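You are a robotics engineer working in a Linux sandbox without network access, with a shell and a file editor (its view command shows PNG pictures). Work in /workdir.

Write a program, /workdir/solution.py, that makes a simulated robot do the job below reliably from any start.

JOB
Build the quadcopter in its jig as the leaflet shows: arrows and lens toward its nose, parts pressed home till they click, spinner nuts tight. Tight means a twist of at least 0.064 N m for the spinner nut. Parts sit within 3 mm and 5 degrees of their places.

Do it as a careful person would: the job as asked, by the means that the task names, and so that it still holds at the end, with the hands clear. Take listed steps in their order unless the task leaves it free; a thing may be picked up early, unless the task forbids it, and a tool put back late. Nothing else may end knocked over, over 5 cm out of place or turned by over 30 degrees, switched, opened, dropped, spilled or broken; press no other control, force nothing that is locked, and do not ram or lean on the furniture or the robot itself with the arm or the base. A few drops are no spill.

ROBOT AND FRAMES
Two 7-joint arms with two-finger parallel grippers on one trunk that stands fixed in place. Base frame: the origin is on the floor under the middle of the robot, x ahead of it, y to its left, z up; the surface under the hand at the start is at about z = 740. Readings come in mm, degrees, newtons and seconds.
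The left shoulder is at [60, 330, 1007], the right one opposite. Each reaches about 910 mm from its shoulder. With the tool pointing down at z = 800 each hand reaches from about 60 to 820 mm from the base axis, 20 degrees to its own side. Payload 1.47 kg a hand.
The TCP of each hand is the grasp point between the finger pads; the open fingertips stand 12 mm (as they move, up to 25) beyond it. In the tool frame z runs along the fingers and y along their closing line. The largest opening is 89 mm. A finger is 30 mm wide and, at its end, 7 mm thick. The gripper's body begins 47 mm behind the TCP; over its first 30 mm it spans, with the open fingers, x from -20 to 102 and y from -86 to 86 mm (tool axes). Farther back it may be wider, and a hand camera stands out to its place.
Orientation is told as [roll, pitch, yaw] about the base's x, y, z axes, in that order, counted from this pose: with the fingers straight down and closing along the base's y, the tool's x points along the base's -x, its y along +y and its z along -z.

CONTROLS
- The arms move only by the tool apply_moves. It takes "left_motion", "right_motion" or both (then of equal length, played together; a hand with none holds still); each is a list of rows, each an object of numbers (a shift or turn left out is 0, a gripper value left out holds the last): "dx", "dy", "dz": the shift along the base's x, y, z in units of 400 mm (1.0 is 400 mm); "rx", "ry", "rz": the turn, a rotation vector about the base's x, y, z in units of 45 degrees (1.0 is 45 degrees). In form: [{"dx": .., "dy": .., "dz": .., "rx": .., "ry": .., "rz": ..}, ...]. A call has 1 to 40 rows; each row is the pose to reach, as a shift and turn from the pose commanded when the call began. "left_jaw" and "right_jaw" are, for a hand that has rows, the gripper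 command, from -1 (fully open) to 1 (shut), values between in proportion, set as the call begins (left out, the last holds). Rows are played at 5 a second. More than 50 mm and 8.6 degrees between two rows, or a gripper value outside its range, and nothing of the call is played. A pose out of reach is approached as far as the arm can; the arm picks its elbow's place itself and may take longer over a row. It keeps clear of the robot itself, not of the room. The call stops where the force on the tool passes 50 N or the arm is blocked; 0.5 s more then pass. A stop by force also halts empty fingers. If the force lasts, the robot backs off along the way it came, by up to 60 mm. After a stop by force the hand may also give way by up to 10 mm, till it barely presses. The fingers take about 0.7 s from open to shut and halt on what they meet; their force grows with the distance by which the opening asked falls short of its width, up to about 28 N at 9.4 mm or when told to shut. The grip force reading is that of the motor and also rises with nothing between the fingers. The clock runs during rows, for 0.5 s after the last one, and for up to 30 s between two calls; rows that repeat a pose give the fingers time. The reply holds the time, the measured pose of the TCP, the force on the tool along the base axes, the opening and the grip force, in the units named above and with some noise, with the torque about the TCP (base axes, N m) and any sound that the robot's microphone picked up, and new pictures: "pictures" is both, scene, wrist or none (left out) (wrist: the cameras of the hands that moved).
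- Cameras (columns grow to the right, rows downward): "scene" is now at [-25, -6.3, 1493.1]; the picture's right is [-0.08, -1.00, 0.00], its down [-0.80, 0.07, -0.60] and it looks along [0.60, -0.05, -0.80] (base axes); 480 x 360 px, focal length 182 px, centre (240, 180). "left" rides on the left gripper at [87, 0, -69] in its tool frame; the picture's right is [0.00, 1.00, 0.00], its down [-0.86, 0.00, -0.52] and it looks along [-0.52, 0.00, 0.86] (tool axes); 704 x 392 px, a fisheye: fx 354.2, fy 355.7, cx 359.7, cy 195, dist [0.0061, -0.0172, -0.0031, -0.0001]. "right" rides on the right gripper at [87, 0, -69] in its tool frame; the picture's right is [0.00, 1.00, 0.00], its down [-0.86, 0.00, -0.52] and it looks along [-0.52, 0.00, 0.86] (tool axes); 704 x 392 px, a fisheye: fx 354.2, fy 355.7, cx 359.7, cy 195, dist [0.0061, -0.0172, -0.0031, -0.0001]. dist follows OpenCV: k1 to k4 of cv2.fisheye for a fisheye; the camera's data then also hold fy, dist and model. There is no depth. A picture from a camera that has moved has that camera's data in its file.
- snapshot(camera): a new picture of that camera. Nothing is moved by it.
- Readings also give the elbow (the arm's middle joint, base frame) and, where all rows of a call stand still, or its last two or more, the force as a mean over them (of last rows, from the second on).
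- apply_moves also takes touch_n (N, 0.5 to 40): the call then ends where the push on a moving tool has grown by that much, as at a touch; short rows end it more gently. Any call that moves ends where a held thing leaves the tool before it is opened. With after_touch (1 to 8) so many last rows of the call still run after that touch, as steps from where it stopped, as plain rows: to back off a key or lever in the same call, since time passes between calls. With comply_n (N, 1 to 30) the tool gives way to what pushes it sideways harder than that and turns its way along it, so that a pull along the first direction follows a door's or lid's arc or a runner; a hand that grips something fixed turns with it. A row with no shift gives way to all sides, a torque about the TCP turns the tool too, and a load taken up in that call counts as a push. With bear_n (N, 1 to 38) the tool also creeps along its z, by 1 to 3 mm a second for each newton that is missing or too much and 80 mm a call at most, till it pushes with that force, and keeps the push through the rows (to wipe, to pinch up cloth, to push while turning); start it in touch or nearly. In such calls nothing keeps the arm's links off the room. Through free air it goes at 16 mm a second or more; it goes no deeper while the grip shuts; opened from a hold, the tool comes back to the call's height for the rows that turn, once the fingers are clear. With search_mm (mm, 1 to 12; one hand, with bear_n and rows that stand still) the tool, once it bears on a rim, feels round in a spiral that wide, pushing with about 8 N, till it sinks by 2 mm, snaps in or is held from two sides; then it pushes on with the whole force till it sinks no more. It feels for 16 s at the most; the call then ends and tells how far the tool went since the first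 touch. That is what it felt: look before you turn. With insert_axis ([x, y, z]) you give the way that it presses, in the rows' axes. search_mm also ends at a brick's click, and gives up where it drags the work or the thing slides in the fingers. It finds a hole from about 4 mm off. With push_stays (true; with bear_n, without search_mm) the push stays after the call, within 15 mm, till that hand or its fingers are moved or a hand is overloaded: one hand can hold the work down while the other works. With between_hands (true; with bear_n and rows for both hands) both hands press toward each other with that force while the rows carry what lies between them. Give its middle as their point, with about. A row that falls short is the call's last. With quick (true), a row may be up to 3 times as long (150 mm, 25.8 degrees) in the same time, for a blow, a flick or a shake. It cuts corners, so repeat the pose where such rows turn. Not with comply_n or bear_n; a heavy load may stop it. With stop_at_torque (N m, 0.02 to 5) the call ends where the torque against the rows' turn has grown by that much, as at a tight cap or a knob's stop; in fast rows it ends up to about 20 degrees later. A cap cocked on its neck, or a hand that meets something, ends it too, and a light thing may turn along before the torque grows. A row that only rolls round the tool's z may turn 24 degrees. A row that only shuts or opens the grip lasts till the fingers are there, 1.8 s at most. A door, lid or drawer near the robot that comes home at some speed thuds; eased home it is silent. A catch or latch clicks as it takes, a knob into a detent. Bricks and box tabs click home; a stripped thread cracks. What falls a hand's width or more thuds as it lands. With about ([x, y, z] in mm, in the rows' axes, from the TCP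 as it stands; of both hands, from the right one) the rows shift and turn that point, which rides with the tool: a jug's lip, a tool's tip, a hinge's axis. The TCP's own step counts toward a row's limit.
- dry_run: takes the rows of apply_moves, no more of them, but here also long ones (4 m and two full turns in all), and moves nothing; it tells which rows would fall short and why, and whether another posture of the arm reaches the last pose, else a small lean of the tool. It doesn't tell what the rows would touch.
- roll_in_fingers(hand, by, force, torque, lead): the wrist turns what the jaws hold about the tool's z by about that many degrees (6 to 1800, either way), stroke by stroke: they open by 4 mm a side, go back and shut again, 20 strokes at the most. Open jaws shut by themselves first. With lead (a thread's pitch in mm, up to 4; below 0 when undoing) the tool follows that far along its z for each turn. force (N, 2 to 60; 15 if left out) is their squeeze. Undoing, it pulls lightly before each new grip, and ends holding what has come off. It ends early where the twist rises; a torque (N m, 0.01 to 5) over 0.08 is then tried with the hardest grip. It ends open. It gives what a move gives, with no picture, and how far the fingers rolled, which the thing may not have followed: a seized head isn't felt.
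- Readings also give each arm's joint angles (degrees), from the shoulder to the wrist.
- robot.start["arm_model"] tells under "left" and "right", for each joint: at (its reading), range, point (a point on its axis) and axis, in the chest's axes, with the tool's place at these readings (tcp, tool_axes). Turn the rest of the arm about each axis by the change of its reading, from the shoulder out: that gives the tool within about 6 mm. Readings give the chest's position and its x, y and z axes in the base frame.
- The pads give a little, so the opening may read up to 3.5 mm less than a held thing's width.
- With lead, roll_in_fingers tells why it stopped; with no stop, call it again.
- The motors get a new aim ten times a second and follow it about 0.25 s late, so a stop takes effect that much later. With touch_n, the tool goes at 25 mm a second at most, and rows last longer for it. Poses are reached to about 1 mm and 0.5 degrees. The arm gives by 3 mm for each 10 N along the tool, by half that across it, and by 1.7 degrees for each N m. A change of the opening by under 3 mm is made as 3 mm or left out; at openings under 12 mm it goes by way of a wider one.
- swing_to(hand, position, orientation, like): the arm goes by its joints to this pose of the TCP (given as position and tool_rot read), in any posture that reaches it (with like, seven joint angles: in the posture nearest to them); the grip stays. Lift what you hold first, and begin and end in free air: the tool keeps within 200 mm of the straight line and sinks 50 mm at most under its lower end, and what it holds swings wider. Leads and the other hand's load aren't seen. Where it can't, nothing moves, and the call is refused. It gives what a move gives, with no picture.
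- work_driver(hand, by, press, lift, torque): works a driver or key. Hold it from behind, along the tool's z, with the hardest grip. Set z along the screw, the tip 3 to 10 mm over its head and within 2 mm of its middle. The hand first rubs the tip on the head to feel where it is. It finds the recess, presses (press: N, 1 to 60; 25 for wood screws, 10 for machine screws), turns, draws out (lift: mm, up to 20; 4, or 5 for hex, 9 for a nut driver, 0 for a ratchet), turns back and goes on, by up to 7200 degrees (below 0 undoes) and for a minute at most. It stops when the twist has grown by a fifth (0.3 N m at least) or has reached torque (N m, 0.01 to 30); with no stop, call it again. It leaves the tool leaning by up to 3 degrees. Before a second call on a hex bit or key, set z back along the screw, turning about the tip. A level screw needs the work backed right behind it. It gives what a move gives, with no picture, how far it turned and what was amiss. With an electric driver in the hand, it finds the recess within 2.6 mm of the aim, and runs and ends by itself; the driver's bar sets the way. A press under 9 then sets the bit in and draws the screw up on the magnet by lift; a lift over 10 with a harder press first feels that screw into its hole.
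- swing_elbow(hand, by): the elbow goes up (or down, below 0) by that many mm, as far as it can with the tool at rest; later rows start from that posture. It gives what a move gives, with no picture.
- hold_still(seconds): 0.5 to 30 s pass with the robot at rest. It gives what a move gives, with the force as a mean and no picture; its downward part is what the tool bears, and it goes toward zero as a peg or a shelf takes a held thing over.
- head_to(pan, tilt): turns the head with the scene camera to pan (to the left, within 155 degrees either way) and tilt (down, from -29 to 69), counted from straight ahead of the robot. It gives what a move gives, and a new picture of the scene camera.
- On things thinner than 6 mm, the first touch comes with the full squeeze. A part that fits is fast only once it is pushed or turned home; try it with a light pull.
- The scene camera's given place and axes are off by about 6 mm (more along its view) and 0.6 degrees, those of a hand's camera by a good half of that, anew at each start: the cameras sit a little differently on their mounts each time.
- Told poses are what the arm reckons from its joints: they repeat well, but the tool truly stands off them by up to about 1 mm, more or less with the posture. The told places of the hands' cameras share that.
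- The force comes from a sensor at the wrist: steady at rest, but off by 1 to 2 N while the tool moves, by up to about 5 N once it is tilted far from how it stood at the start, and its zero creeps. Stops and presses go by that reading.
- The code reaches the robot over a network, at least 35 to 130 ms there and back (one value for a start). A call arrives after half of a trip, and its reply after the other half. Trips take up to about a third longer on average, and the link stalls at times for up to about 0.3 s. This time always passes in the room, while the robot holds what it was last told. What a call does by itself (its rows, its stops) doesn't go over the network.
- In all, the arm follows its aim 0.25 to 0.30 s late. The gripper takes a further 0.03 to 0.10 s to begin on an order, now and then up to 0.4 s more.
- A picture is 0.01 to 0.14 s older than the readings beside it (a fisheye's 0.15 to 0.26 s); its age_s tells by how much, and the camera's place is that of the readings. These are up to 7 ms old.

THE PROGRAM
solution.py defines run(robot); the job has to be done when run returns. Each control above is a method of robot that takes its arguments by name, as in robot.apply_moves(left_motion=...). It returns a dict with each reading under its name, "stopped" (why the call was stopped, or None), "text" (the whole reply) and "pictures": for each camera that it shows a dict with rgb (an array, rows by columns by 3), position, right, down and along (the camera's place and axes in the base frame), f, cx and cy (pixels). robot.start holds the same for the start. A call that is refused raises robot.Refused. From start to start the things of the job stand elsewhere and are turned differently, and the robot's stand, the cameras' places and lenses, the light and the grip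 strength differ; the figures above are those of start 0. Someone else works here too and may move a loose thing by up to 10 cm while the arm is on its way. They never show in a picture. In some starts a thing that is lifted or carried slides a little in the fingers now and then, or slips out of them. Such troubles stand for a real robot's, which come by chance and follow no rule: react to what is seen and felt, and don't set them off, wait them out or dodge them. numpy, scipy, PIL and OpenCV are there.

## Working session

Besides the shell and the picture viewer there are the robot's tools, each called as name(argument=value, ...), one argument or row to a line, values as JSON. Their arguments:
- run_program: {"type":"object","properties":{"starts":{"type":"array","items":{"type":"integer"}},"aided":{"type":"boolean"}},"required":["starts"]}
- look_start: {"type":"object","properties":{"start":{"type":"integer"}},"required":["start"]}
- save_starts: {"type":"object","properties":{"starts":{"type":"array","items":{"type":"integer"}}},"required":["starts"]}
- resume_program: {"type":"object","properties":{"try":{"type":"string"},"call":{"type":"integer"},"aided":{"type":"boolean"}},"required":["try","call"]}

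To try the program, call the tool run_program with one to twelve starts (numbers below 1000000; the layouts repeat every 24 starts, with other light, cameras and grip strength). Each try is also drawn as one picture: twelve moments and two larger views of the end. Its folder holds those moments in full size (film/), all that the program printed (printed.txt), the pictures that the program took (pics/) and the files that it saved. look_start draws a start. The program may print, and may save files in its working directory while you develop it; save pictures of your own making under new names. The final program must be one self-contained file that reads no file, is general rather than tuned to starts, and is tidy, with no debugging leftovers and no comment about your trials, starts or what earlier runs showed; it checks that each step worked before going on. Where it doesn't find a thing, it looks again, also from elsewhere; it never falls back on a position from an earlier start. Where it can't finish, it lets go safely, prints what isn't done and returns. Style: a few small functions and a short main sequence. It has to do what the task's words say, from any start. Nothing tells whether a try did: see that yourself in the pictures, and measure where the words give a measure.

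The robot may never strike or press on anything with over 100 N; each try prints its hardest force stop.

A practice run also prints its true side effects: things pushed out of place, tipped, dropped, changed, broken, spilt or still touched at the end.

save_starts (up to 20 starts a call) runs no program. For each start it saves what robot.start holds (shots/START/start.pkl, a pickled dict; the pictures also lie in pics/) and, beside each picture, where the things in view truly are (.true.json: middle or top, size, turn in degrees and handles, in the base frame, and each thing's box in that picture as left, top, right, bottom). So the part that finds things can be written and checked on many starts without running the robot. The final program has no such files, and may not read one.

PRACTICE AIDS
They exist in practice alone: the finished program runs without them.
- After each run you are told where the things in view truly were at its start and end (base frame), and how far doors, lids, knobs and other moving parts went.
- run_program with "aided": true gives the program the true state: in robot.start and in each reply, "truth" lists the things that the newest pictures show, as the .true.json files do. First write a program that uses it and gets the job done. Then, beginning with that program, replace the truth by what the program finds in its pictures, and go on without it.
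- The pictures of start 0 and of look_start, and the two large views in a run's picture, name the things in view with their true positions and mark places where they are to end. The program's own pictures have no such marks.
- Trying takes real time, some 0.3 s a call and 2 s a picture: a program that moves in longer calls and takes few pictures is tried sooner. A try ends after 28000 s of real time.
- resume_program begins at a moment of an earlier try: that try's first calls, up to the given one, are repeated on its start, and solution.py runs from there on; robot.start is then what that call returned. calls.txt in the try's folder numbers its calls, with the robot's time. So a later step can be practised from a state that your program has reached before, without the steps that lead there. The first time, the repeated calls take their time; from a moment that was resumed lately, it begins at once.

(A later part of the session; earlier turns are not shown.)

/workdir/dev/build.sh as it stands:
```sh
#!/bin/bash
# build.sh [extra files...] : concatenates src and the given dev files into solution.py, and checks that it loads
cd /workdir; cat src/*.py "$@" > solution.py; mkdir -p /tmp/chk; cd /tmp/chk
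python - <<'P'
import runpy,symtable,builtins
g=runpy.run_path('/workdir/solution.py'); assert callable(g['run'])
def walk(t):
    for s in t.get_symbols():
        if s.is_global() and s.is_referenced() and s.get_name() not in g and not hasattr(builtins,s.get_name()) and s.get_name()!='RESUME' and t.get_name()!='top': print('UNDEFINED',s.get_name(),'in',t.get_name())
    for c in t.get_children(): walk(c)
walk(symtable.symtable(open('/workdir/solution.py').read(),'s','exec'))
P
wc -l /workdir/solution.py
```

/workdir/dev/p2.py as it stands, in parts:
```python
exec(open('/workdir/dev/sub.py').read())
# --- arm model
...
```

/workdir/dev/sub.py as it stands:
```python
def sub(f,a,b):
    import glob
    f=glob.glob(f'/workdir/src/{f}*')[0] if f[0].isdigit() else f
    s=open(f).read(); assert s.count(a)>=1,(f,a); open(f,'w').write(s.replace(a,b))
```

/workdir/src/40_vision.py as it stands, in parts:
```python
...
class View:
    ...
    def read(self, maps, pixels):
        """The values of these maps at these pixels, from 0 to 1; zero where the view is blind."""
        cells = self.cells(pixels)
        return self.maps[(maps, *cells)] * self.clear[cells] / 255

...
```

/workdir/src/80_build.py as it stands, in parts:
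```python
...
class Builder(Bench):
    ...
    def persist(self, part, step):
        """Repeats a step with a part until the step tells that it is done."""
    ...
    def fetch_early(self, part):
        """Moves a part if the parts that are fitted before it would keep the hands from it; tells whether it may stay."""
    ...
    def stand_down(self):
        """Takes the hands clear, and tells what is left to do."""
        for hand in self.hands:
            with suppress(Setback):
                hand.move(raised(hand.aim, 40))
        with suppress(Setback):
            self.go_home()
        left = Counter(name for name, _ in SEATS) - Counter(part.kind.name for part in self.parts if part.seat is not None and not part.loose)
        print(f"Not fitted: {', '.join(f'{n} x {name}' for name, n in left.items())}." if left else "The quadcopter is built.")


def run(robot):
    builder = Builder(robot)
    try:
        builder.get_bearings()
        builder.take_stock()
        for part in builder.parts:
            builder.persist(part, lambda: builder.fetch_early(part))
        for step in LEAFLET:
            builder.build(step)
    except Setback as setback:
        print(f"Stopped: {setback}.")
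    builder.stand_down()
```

```bash
cd /workdir; cat src/25_parts.py src/30_arm.py
```

```text
# ---------------------------------------------------------------- the kit

# Hue, its tolerance and the least saturation, in a picture that is balanced on the table's colour.
HUES = {"red": (3, 9, 0.22), "orange": (22, 8, 0.25), "yellow": (47, 12, 0.14), "green": (130, 20, 0.12),
        "teal": (187, 14, 0.1), "blue": (221, 14, 0.14), "purple": (258, 16, 0.1), "pink": (318, 24, 0.1),
        "wood": (30, 22, 0.05)}
COLOURS = [*HUES, "black", "grey", "white", "silver", "chrome", "ribbed", "bold", "glint"]
QUARTERS = list(product((1, -1), (1, -1)))


def arrow(x, z, size=1.0):
    head = np.array([(x + size * a, size * b, c) for a, b in ((13, 0), (4.5, 7), (4.5, -7)) for c in film(z)])
    return ("white", head), ("white", box((x - 3.5 * size, x + 4.5 * size), 5.6 * size, film(z)))


def board(colour):
    holes = [("black", rod(2.1, *film(z), x=15.25 * i, y=15.25 * j, sides=10)) for i, j in QUARTERS for z in (0, 8)]
    return Shape((colour, box(39.7, 39.7, (0, 8))), *arrow(0.4, 8), *holes)


def propeller(colour, pitch):
    oval = lathe(*[(np.sin(a), np.cos(a)) for a in np.linspace(0.2, np.pi - 0.2, 9)], sides=8)[:, ::-1] * (21, 6.8, 0.9)
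    blades = [(colour, carry(turn(z=side) @ shift(24.2, 0, 4) @ turn(x=pitch), oval)) for side in (0, 180)]
    return Shape((colour, rod(6.5, 0, 8)), *[(None, rod(2.8, *film(z), sides=10)) for z in (0, 8)], *blades)


def frame_bodies():
    yield "grey", box(127, 50, (23, 28))
    for x, size, colour in ((50, (24, 24), "orange"), (-50, (27, 23), "grey")):
        yield colour, box((x - size[0] / 2, x + size[0] / 2), size[1], (27.5, 33))
        yield None, box((x - size[0] / 2 + 2, x + size[0] / 2 - 2), size[1] - 4, film(33))
    for i, j in QUARTERS:
        yield "grey", carry(shift(20 * i, 18 * j) @ turn(z=heading((46 * i, 56 * j))), box((0, 62), 13, (23, 27.8)))
        yield "orange" if i > 0 else "grey", rod(15.7, 23, 34, x=66 * i, y=74 * j)
        yield None, rod(12.3, *film(34), x=66 * i, y=74 * j)
        yield "red", rod(3.5, 27.5, 53.5, x=32 * i, y=20 * j, sides=12)
        yield None, rod(2, 53, 61, x=32 * i, y=20 * j, sides=6)
        yield None, rod(1.6, 27.5, 50.5, x=15.25 * i, y=15.25 * j, sides=6)


FRAME = Shape(*frame_bodies(), pitch=2.5)
JIG = Shape((None, box(176, 192, (0, 10))), pitch=3)
RACK = Shape(("wood", box(260, 80, (0, 6))), (None, rod(8.5, 5, 17, x=-109, y=-20, sides=12)),
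             *[(None, rod(r, 5, z, x=x, sides=8)) for x in (109, 59, 9, -41) for r, z in ((4.5, 16), (2, 21))],
             pitch=2.5)
MOTOR = Shape(("blue", rod(11.9, 7.5, 18.1)), ("black", rod(11.7, 0, 6.7)), (None, rod(11.2, 6, 20)),
              ("silver", rod(2.3, 19.5, 36, sides=12)))
RECEIVER = Shape(("purple", box(21.6, 17.5, (0, 17.8))), ("white", box(4.5, 9, film(17.8))))
CAMERA = Shape(("white", box(18.8, 18.8, (0, 20.8))), ("black", carry(shift(z=12.5) @ turn(y=90), rod(6, 9, 17.5))))
DECK = Shape(("orange", box(134, 50, (0, 5))), *arrow(56, 5, 0.75),
             *[("black", rod(2.6, *film(z), x=12 + 32 * i, y=20 * j, sides=10)) for i, j in QUARTERS for z in (0, 5)],
             (None, box((-13, 50), 33, (4.5, 9.3))), (None, rod(13.7, 4.5, 9.4, x=-30, sides=12)),
             (None, rod(7, 4.5, 11, x=-55.5, sides=12)), pitch=2.5)
ANTENNA = Shape(("red", lathe((2.8, 40), (8, 44), (8, 56), (6, 58))), ("black", rod(2, 15.5, 41, sides=12)),
                ("yellow", rod(4.9, 0, 15.8)))
PUCK = Shape(("grey", rod(11, 0, 15.7)), ("wood", rod(7.2, *film(15.7))))
BATTERY = Shape(("yellow", box(57.5, 27.6, (0, 21.6))),
                *[("black", box(x, 27.2, film(21.6))) for x in ((-28.5, -23.4), (23.4, 28.5))], pitch=2)
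NUT = Shape(("ribbed", rod(7.8, 0, 11.5)), ("black", rod(2.5, *film(0), sides=10)),
            ("chrome", lathe(*[(7 * np.cos(a), 11.3 + 7.7 * np.sin(a)) for a in np.linspace(0, 1.35, 5)], sides=16)),
            pitch=1.2)

UPRIGHT, LYING, ON_SIDE, OVER = LEVEL, turn(y=90), turn(x=90), turn(y=180)
ONE_WAY, TWO_WAYS, ROUND = [LEVEL], [LEVEL, turn(z=180)], [turn(z=a) for a in range(0, 360, 10)]

# shape: the first body of it is the one to look for. twins: the turns that leave it the same.
# pinches: the ways to grip it, each as the closing axis and the box between the pads.
# entry: how far above its seat it meets the seat's rim or pins. clicks: whether a catch holds it there.
# supplied: the ways in which it may be laid out, each as a tilt and the height of what it lies on.
# tilts: those in which it rests on the table, the most upright first. rocking: tilts and heights from which it falls upright.
Kind = namedtuple("Kind", "name shape twins pinches entry clicks supplied tilts rocking",
                  defaults=(True, [(UPRIGHT, 0)], [UPRIGHT, LYING, ON_SIDE, OVER], []))
BOARD_PINCHES = [("y", box(30, 39.7, (1, 7))), ("x", box(39.7, 30, (1, 7)))]
PROPELLER_PINCHES = [("y", box(0, 13, (1, 7))), ("z", box(9, 12, (0, 8))),
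                     ("y", box((22, 26), 13, (2.3, 5.7))), ("z", box((26, 30), 8, (2, 6)))]
ON_RACK = [(UPRIGHT, 6), (UPRIGHT, 16), (ON_SIDE, 6), (UPRIGHT, 0)]
ROCKING = [(turn(y=a), 0) for a in (14, -14, 22, -22)]
TOPPLING = [(turn(x=a), 0.5) for a in (47, -47)]
KINDS = {kind.name: kind for kind in (
    Kind("motor", MOTOR, ROUND, [("y", box(0, 24, (1, 18))), ("z", box(2, 2, (0, 36)))], 6,
         supplied=[(LYING, 0)], tilts=[UPRIGHT, LYING], rocking=ROCKING),
    Kind("speed controller", board("red"), ONE_WAY, BOARD_PINCHES, 19.5, clicks=False),
    Kind("flight controller", board("teal"), ONE_WAY, BOARD_PINCHES, 11.5),
    Kind("receiver", RECEIVER, TWO_WAYS,
         [("y", box(18, 17.5, (2, 16))), ("x", box(21.6, 14, (2, 16))), ("z", box(18, 14, (0, 17.8)))], 5),
    Kind("camera", CAMERA, ONE_WAY,
         [("y", box(16, 18.8, (2, 19))), ("z", box(16, 16, (0, 20.8))), ("x", box((-9.4, 17.5), 6, (9.5, 15.5)))], 5,
         tilts=[UPRIGHT, turn(y=-90), ON_SIDE, turn(x=-90), OVER]),
    Kind("deck", DECK, ONE_WAY, [("y", box(30, 50, (0.5, 4.5)))], 7.5, supplied=[(UPRIGHT, 10)], tilts=[UPRIGHT]),
    Kind("antenna", ANTENNA, ROUND,
         [("y", box(0, 16, (44, 56))), ("z", box(4, 4, (0, 58))), ("y", box(0, 9.8, (1, 15)))], 6,
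         supplied=[(turn(y=86), 0)], tilts=[turn(y=86)]),
    Kind("puck", PUCK, ROUND, [("y", box(0, 22, (2, 14))), ("z", box(14, 14, (0, 15.7)))], 4.4,
         tilts=[UPRIGHT, LYING, OVER], rocking=ROCKING),
    Kind("battery", BATTERY, TWO_WAYS,
         [("y", box(40, 27.6, (2, 20))), ("x", box(57.5, 22, (2, 20))), ("z", box(40, 22, (0, 21.6)))], 4.3,
         tilts=[UPRIGHT, ON_SIDE, OVER]),
    *[Kind(f"{colour} propeller", propeller(colour, pitch), TWO_WAYS, PROPELLER_PINCHES, 16, clicks=False,
           supplied=ON_RACK, tilts=[UPRIGHT, turn(x=6 * pitch)], rocking=TOPPLING)
      for colour, pitch in (("pink", -15), ("green", 15))],
    Kind("nut", NUT, ROUND, [("y", box(0, 15.6, (1, 11))), ("z", box(2, 2, (0, 19)))], 4.5, clicks=False,
         supplied=[(LYING, 0)], tilts=[UPRIGHT, LYING, OVER], rocking=ROCKING),
)}

# The steps of the leaflet: for each, its parts with their seats in the frame's axes, whose x points to the nose.
# The seat of a nut is the place where its thread takes.
ARM_ENDS = [(66 * i, 74 * j) for i, j in QUARTERS]
LEAFLET = [
    [("motor", shift(x, y, 28)) for x, y in ARM_ENDS],
    [("speed controller", shift(0, 0, 31))],
    [("flight controller", shift(0, 0, 39))],
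    [("receiver", shift(-50, 0, 28))],
    [("camera", shift(50, 0, 28))],
    [("deck", shift(-12, 0, 53.5))],
    [("puck", shift(-42, 0, 58.5))],
    [("antenna", shift(-67.5, 0, 58.5))],
    [("battery", shift(6, 0, 58.5))],
    [("pink propeller" if x * y > 0 else "green propeller", shift(x, y, 48) @ turn(z=heading((x, y)) + 90))
     for x, y in ARM_ENDS],
    [("nut", shift(x, y, 59.5)) for x, y in ARM_ENDS],
]
SEATS = list(chain(*LEAFLET))


# ---------------------------------------------------------------- arms

SHOULDERS = {"left": np.array([60.0, 330.0, 1007.0]), "right": np.array([60.0, -330.0, 1007.0])}
UPPER_ARM, FOREARM, WRIST = (52.5, 293.0), (77.5, 342.5), (76.0, 246.8)
FULL_OPENING, STANDOFF = 89.0, 50
OUTWARD = turn(z=180) @ DOWN


class Setback(Exception):
    """A step did not work; the message says how."""


class NoWay(Setback):
    """A move was not begun, as things stand in its way."""


def joint_angles(side, poses):
    """The joint angles for tool poses, with the elbow straight up, and how much reach is left over."""
    x, z, target = poses[..., :3, 0], poses[..., :3, 2], poses[..., :3, 3] - SHOULDERS[side]
    upper, lower = np.hypot(*UPPER_ARM), np.hypot(*FOREARM)
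    forearm = unit(target)
    for _ in range(12):
        across = unit(forearm - dot(forearm, z) * z)
        wrist = target - WRIST[1] * z - WRIST[0] * across
        span = np.sqrt(dot(wrist, wrist))
        pan, slope = np.arctan2(wrist[..., 1:2], wrist[..., :1]), np.arccos(wrist[..., 2:] / span)
        bends = [np.arccos(np.clip((a * a + span * span - b * b) / (2 * a * span), -1, 1))
                 for a, b in ((upper, lower), (lower, upper))]
        first, second = slope - bends[0] - np.arctan2(*UPPER_ARM), slope + bends[1] + np.arctan2(*FOREARM)
        forearm = np.concatenate([np.sin(second) * np.cos(pan), np.sin(second) * np.sin(pan), np.cos(second)], -1)
    level = np.concatenate([-np.sin(pan), np.cos(pan), 0 * pan], -1)
    hinge, hand = unit(np.cross(forearm, z)), -1 if side == "left" else 1
    swivel = np.arctan2(dot(np.cross(level, hinge), forearm), dot(level, hinge))
    roll = np.arctan2(dot(np.cross(across, x), z), dot(across, x))
    angles = [hand * pan, first, 0 * pan, second - first, hand * swivel, np.arccos(dot(forearm, z)), hand * roll]
    return np.degrees(np.concatenate(angles, -1)), upper + lower - span[..., 0]


def outreach(angles):
    """How far the housings of the elbow and the wrist stand out sideways beyond the shoulder."""
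    pan, first, _, bend = np.radians(np.moveaxis(angles, -1, 0)[:4])
    elbow = UPPER_ARM[0] * np.cos(first) + UPPER_ARM[1] * np.sin(first)
    wrist = elbow - FOREARM[0] * np.cos(first + bend) + FOREARM[1] * np.sin(first + bend)
    return np.maximum(145 - elbow * np.sin(pan), 115 - wrist * np.sin(pan))


def tool_pose(side, angles):
    """The tool pose for joint angles with the elbow straight up."""
    pan, first, _, bend, swivel, wrist, roll = angles * (np.array([-1, 1, 1, 1, -1, 1, -1]) if side == "left" else 1)
    elbow = shift(*SHOULDERS[side]) @ turn(z=pan) @ turn(y=first) @ shift(UPPER_ARM[0], 0, UPPER_ARM[1])
    forearm = elbow @ turn(y=bend) @ shift(-FOREARM[0], 0, FOREARM[1]) @ turn(z=swivel)
    return forearm @ turn(y=wrist) @ shift(-WRIST[0], 0, WRIST[1]) @ turn(z=roll + 180)


def facing(side, point, tilt, roll):
    """The tool pose at a point that leans this far away from the shoulder and is rolled this far."""
    return shift(*point) @ turn(z=heading(point - SHOULDERS[side])) @ turn(y=-tilt) @ turn(z=roll) @ OUTWARD


def steps(a, b, pace):
    """Poses on the straight way from a to b, a row apart."""
    way, spin = b[:3, 3] - a[:3, 3], turn_between(a, b)
    n = int(max(distance(a, b) / pace, twist(a, b) / 8)) + 1
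    return [shift(*a[:3, 3] + way * k / n) @ turn(*spin * k / n) @ shift(*-a[:3, 3]) @ a for k in range(1, n + 1)]


def fingertips(opening):
    """How far the fingertips stand beyond the TCP at this opening."""
    return np.sqrt(55 ** 2 - ((opening - 18) / 2) ** 2) - 29.7


def camera_pose(picture):
    pose = shift(*picture["position"])
    pose[:3, :3] = Rotation.from_matrix(np.column_stack([picture[axis] for axis in ("right", "down", "along")])).as_matrix()
    return pose


def gripper_boxes(opening, shut=None):
    """Spans in tool axes of the boxes that hold the fingers, as they shut to a width, their links, body and camera."""
    shut = opening if shut is None else shut
    tip, inner, pad = max(fingertips(opening), fingertips(shut)), shut / 2, opening / 2
    finger = [(15.3, inner, pad + 7, tip - 17, tip), (15.3, inner, pad + 12.5, tip - 62, tip - 17),
              (16, min(inner + 5, 15), pad + 31, -50, tip - 42), (8, 30, 0.73 * pad + 54, -68, -30)]
    pair = [((-x, x), sorted((side * y0, side * y1)), (z0, z1)) for x, y0, y1, z0, z1 in finger for side in (1, -1)]
    return pair + [((-30, 30), (-54, 54), (-80, -44)), ((-38, 38), (-54, 54), (-260, -80)),
                   ((-57, 0), (-25, 25), (-120, -80)), ((30, 109), (-18, 18), (-125, -60))]


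class Hand:
    """One arm with its gripper and camera."""

    def __init__(self, robot, side):
        self.robot, self.side = robot, side
        self.aim, self.mount, self.cast, self.load, self.clicked = LEVEL, LEVEL, None, None, False
        self.note(robot.start)
        self.lens = inverse(self.pose) @ camera_pose(robot.start["pictures"][side])
        self.home = shift(*SHOULDERS[side]) @ shift(290) @ OUTWARD

    def note(self, reply):
        read = lambda name: np.array(reply[f"{self.side}_{name}"])
        self.pose = pose_of(read("position"), read("tool_rot"))
        self.opening, self.force, self.twist = float(read("grip_width")), read("ft_force"), read("moment")[2]
        self.reply, self.stopped = reply, reply["stopped"]
        self.clicked |= any(sound in str(reply.get("heard")) for sound in ("snap", "click"))
        if self.stopped or distance(self.pose, self.aim) > 3 or twist(self.pose, self.aim) > 2:
            self.aim = self.pose

    @property
    def holding(self):
        return self.load is not None and self.opening > max(self.load - 3.5, 0.3)

    @property
    def dropped(self):
        return self.load is not None and not self.holding

    def insist(self):
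        if self.dropped:
            raise Setback("it slipped out of the fingers")
        if self.stopped:
            raise Setback(f"the {self.side} arm was stopped: {self.stopped}")

    def play(self, poses, opening=None, **options):
        """One call of apply_moves through these poses."""
        rows = [np.r_[(pose[:3, 3] - self.aim[:3, 3]) / 400, turn_between(self.aim, pose) / 45] for pose in poses]
        options[self.side + "_motion"] = [dict(zip(("dx", "dy", "dz", "rx", "ry", "rz"), row.tolist())) for row in rows]
        if opening is not None:
            options[self.side + "_jaw"] = float(np.clip(1 - 2 * opening / FULL_OPENING, -1, 1))
        try:
            reply = self.robot.apply_moves(**options)
        except self.robot.Refused as refusal:
            raise Setback(f"a move was refused: {refusal}") from refusal
        self.aim = poses[-1]
        self.note(reply)

    def move(self, *goals, pace=40, rest=0, **options):
        """Moves through free air, by straight ways between the goals."""
        poses = [pose for a, b in zip((self.aim, *goals), goals) for pose in steps(a, b, pace)] + [goals[-1]] * rest
        for first in range(0, len(poses), 40):
            self.play(poses[first:first + 40], **options)
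            self.insist()

    def swing(self, goal, angles=None):
        """Goes to the goal by the joints, into the posture with the elbow straight up."""
        angles = joint_angles(self.side, goal)[0] if angles is None else angles
        try:
            reply = self.robot.swing_to(hand=self.side, position=goal[:3, 3].tolist(),
                                        orientation=orientation_of(goal).tolist(), like=angles.tolist())
        except self.robot.Refused:
            return self.move(goal)
        self.aim = goal
        self.note(reply)
        self.insist()

    def settle(self, goal):
        """Comes to rest at the goal, as exactly as the readings allow."""
        self.move(goal, pace=15, rest=2)
        for _ in range(3):
            miss = goal[:3, 3] - self.pose[:3, 3]
            if np.linalg.norm(miss) < 0.3:
                return
            self.move(shift(*miss) @ self.aim, rest=1)
        if distance(goal, self.pose) > 1.5:
            raise Setback(f"the {self.side} arm falls short of its aim")

    def grip(self, opening):
        self.load = None
        self.play([self.aim] * 3, opening=opening)

    def close_on(self, least, most):
        """Shuts the fingers, and tells whether they hold something of about this width."""
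        self.play([self.aim] * 5, opening=0)
        self.load = max(least, self.opening)
        return self.holding and self.opening < most + 2

    def withdraw(self, opening=None):
        """Opens the fingers this far, and draws them back along their length."""
        if opening:
            self.grip(opening)
        self.move(self.aim @ shift(z=-STANDOFF), pace=15)

    def feel(self, way, force=4):
        """Moves this way until the tool touches something, and tells whether it did."""
        self.play(steps(self.aim, shift(*way) @ self.aim, max(2, np.linalg.norm(way) / 39)), touch_n=force)
        return bool(self.stopped)

    def press(self, forces, zero, **options):
        """Bears straight down, harder and harder until something clicks, then eases off. Zero is the idle reading."""
        bear = lambda force, **how: self.play([self.aim] * 8, insert_axis=[0, 0, -1], bear_n=max(1, force + zero), **how)
        for force in forces:
            if not self.clicked:
                bear(force, **options or dict(comply_n=2))
        bear(1, comply_n=1)
        self.aim = self.pose

    def wring(self, end, opening, calls):
        """Turns what lies between the fingers by a quarter turn clockwise, in so many calls; returns the most twist felt."""
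        rows = [end @ turn(z=a) for a in np.linspace(-90, 0, 9)]
        self.play([self.aim] * 2 + rows[6::-2], opening=opening)
        idle, twists = self.twist, []
        for poses in np.array_split([rows[0]] * 3 + rows[1:], calls):
            self.play(poses, opening=0)
            self.insist()
            twists.append(self.twist - idle)
        return max(twists)

    def picture(self):
        self.play([self.aim] * 2, pictures="wrist")
        return self.reply["pictures"][self.side]

    def look(self):
        return View(self, self.picture(), self.opening)
```

```bash
cd /workdir; cat dev/sub.py; cat dev/log.py; cat dev/l; python - <<'E'
exec(open('dev/sub.py').read())
sub('80','''            builder.persist(part, lambda: builder.fetch_early(part))
''','''            with suppress(Setback):
                builder.persist(part, lambda: builder.fetch_early(part))
''')
E
dev/build.sh dev/log.py
```

```text
def sub(f,a,b):
    import glob
    f=glob.glob(f'/workdir/src/{f}*')[0] if f[0].isdigit() else f
    s=open(f).read(); assert s.count(a)>=1,(f,a); open(f,'w').write(s.replace(a,b))


# ---- development logging (not part of the final program)
import pickle, time, traceback, builtins
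np.set_printoptions(precision=1,suppress=True,linewidth=200)
_F=open('log.txt','w'); _S=dict(clock=0,calls=0,pics=0,t0=time.time(),truth=[],b=None); _V=[]; _T={}
def log(*a): _F.write(f"[{_S['clock']:.0f}s c{_S['calls']}] "+' '.join(str(x) for x in a)+'\n'); _F.flush()
def print(*a): log('PRINT',*a,(d6(_S['goal'],_S['h'].pose),_S['h'].reply[_S['h'].side+'_joint angles']) if 'short' in a[0] else ''); builtins.print(f"c{_S['calls']}",*a)
def m6(M): return np.r_[M[:3,3],turn_between(np.eye(4),M)].round(1)
def d6(a,b): return np.r_[b[:3,3]-a[:3,3],turn_between(a,b)].round(1)
def pdesc(p): return f"{p.kind.name}@{p.middle.round(1) if p.pose is not None else None} tilt{angle(p.pose[:3,2],UP) if p.pose is not None else 0:.0f}"
def tr(p,at=None):
    at=p.middle if at is None else at
    T=[t for t in _S['truth'] if p.kind.name in t['name'] and 'whip' not in t['name']]
    if not T: return ''
    t=min(T,key=lambda t:np.linalg.norm(at-t['centre'])); return f"truth{np.array(t['centre'])} yaw{t['yaw']} tilt{t['tilt']}"
import functools
def wrap(cls,name,before=None,after=None):
    f=getattr(cls,name) if cls else globals()[name]
    @functools.wraps(f)
    def g(*a,**k):
        if before: before(*a,**k)
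        r=f(*a,**k)
        if after: after(r,*a,**k)
        return r
    if cls: setattr(cls,name,g)
    else: globals()[name]=g
def _note(r,h,reply):
    _S['clock']=reply['clock']; _S['calls']+=1
    if reply.get('truth') and reply.get('pictures'): _S['truth']=reply['truth']
    if reply.get('pictures'): _S['pics']+=1
    if h.stopped and 'changed by as much' not in h.stopped: log('  STOP',h.side,h.stopped.partition(': ')[2][:60] or h.stopped[:60],h.pose[:3,3],h.force,h.opening)
    if reply.get('heard'): log('  heard',reply['heard'])
wrap(Hand,'note',after=_note)
def hs(h): return f"{h.pose[:3,3]} F{h.force} w{h.opening}"
wrap(Hand,'feel',after=lambda r,h,*a,**k:log('  feel',r,hs(h)))
wrap(Hand,'press',after=lambda r,h,*a,**k:log('  press',a,k,h.clicked,_S.get('f'),hs(h)))
def _play(r,h,*a,**k):
    if k.get('bear_n',0)>8: _S['f']=(round(k['bear_n']),h.force[2])
wrap(Hand,'play',after=_play)
wrap(Hand,'close_on',after=lambda r,h,l,w:log('  close',r,w,hs(h)))
wrap(Hand,'wring',after=lambda r,h,e,o,c:log(f'  wring {r:.2f}',c,hs(h),'lean',lean(h.pose).round()) if r>0.025 or c>1 or h.opening<14 else None)
wrap(Hand,'settle',before=lambda h,g:_S.update(goal=g,h=h))
def _look(v,h): _V.append((_S['calls'],h.side,v.picture,h.opening,h.pose,h.mount,h.cast,h.lens)); _T[_S['calls']]=h.reply.get('truth')
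wrap(Hand,'look',after=_look)
def _st(b):
    pickle.dump(dict(frame=b.frame.pose,rack=b.fixtures[2].pose,clutter=b.clutter,bounds=b.bounds,hands=[(h.mount,h.cast,h.lens,h.load) for h in b.hands],parts=[(p.kind.name,p.pose,p.seat,p.tumbled,p.lost) for p in b.parts]),open(f"state_{_S['calls']-2}.pkl",'wb'))
wrap(Builder,'install',before=lambda b,p,s:(_st(b),log('INSTALL',pdesc(p),'seat',s[:3,3],'call',_S['calls']-2)))
wrap(Builder,'handle',before=lambda b,p,m,f:log(' move',f.__name__,pdesc(p),m.hand.side,f'lean {lean(m.start@m.grip):.0f}>{lean(m.end@m.grip):.0f} w{m.width:.0f} cost{m.cost:.1f} end',m.end[:3,3],f'tilt{angle(m.end[:3,2],UP):.0f} tip',carry(m.grip,fingertips(m.width)*UP)))
wrap(Bench,'sight',before=lambda b,p,v:_S.update(p0=p.pose),after=lambda r,b,p,v:log('  sight',d6(_S['p0'],p.pose),f'{likeness([v],p.shape,p.pose)[0]:.2f}',pdesc(p),tr(p)))
wrap(None,'scan',after=lambda r,*a,**k:_S.update(sc=r[0][0]))
wrap(Builder,'in_hand',after=lambda r,b,p,h,v,hold:log('  in hand',d6(hold,r),f'{likeness([v],p.shape,h.pose@r)[0]:.2f} rival {_S["sc"]:.2f}',carry(h.pose@r,p.shape.middle),tr(p,h.pose[:3,3])))
wrap(Builder,'frame_seen',after=lambda r,b,*a:log('  frame',d6(b.frame.pose,r)))
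wrap(Builder,'offset_seen',after=lambda r,b,p,s,v:log(f'  offset {r:.1f} {likeness(v,p.shape,p.pose)[0]:.2f}',p.middle,tr(p)))
wrap(Hand,'withdraw',before=lambda h,*a:log('  withdraw; from aim',(h.pose[:3,3]-_S.get('goal',h.pose)[:3,3])))
wrap(None,'resting_fit',after=lambda r,*a,**k:_S.update(rf=r))
wrap(Bench,'examine',after=lambda r,b,p,pt:log('  examine',r[0]>SURE,pdesc(Thing(p.shape,r[1],p.kind)),f'{r[0]:.2f}',tr(p,pt)))
wrap(Bench,'map_table',after=lambda r,b,f:log('frame',m6(b.frame.pose),'rack',m6(inverse(b.frame.pose)@b.fixtures[2].pose),[m6(h.mount) for h in b.hands]))
wrap(Builder,'set_down',after=lambda r,b,p,m,h:log('  set',not p.lost,pdesc(p),f'{likeness(b.views,p.shape,p.pose)[0]:.2f} rival {_S["rf"][0]:.2f}',tr(p)))
wrap(Builder,'push_clear',before=lambda b,p,h,t,w:log(' PUSH',pdesc(p),h.side,t[:3,3],t[:3,2],w))
wrap(Builder,'fetch_early',before=lambda b,p:_st(b))
wrap(Builder,'push_home',before=lambda b,p:log(' push home'))
wrap(Builder,'__init__',after=lambda r,b,robot:_S.update(b=b))
def resume(robot,path):
    d=pickle.load(open(path,'rb')); b=Builder.__new__(Builder); b.hands=[]; _S['b']=b
    for side,(mount,cast,lens,load) in zip(SHOULDERS,d['hands']):
        h=Hand.__new__(Hand); h.robot,h.side,h.aim,h.mount,h.cast,h.lens,h.load=robot,side,LEVEL,mount,cast,lens,None
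        h.clicked=False; h.note(robot.start); h.home=shift(*SHOULDERS[side])@shift(290)@OUTWARD; b.hands.append(h)
    b.frame,b.clutter,b.bounds,b.parts,b.views=Thing(FRAME,d['frame']),d['clutter'],d['bounds'],[],[]; b.fixtures=[b.frame,Thing(JIG,d['frame']),Thing(RACK,d['rack'])]
    for name,pose,seat,tumbled,lost in d['parts']:
        p=Thing(KINDS[name].shape,pose,KINDS[name]); p.seat,p.tumbled,p.lost=seat,tumbled,lost; b.parts.append(p)
    _S['calls']=int(path.split('_')[-1][:-4])+2
    return b
_run=run
def run(robot):
    try:
        if robot.start['clock']>5:
            b=resume(robot,RESUME)
            for step in LEAFLET:
                b.build([(n,s) for n,s in step if not any(p.seat is not None and p.kind.name==n and distance(p.seat,s)<1 for p in b.parts)])
            b.stand_down()
        else: _run(robot)
    except Exception:
        log(traceback.format_exc()); builtins.print(traceback.format_exc()[-120:])
    log('END real',round(time.time()-_S['t0']),'cpu',round(time.process_time()),'pics',_S['pics'],'MB',__import__('resource').getrusage(0).ru_maxrss//1024)
    pickle.dump([(c,s,{k:v for k,v in p.items() if k!='rgb'},*r) for c,s,p,*r in _V],open('views.pkl','wb')); pickle.dump(_T,open('truth.pkl','wb'))
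VERBOSE=False
class Spy:
    def __init__(s,r): s.r=r; s.Refused=r.Refused; s.start=r.start
    def __getattr__(s,n):
        f=getattr(s.r,n)
        def g(**k):
            side=k.get('hand') or ('left' if 'left_motion' in k else 'right')
            try: r=f(**k)
            except s.Refused as e: log('  REFUSED',n,str(e)[:200],np.round(k.get('position',0)),np.round(k.get('like',0))); raise
            q=np.array(r[side+'_joint angles'])
            if VERBOSE or (n=='swing_to' and abs(q-k['like']).max()>25): log('   ',n,len(k.get(side+'_motion',[])),np.round(r[side+'_position']),q.round(),np.round(k.get('like',0)),np.round(r[side+'_elbow']))
            return r
        return g
_run2=run
def run(robot): _run2(Spy(robot))
#!/bin/bash
/workdir/dev/lg "$@" | grep -v "\] frame \[\|withdraw\|close True\|INSTALL" 
1853 /workdir/solution.py
```

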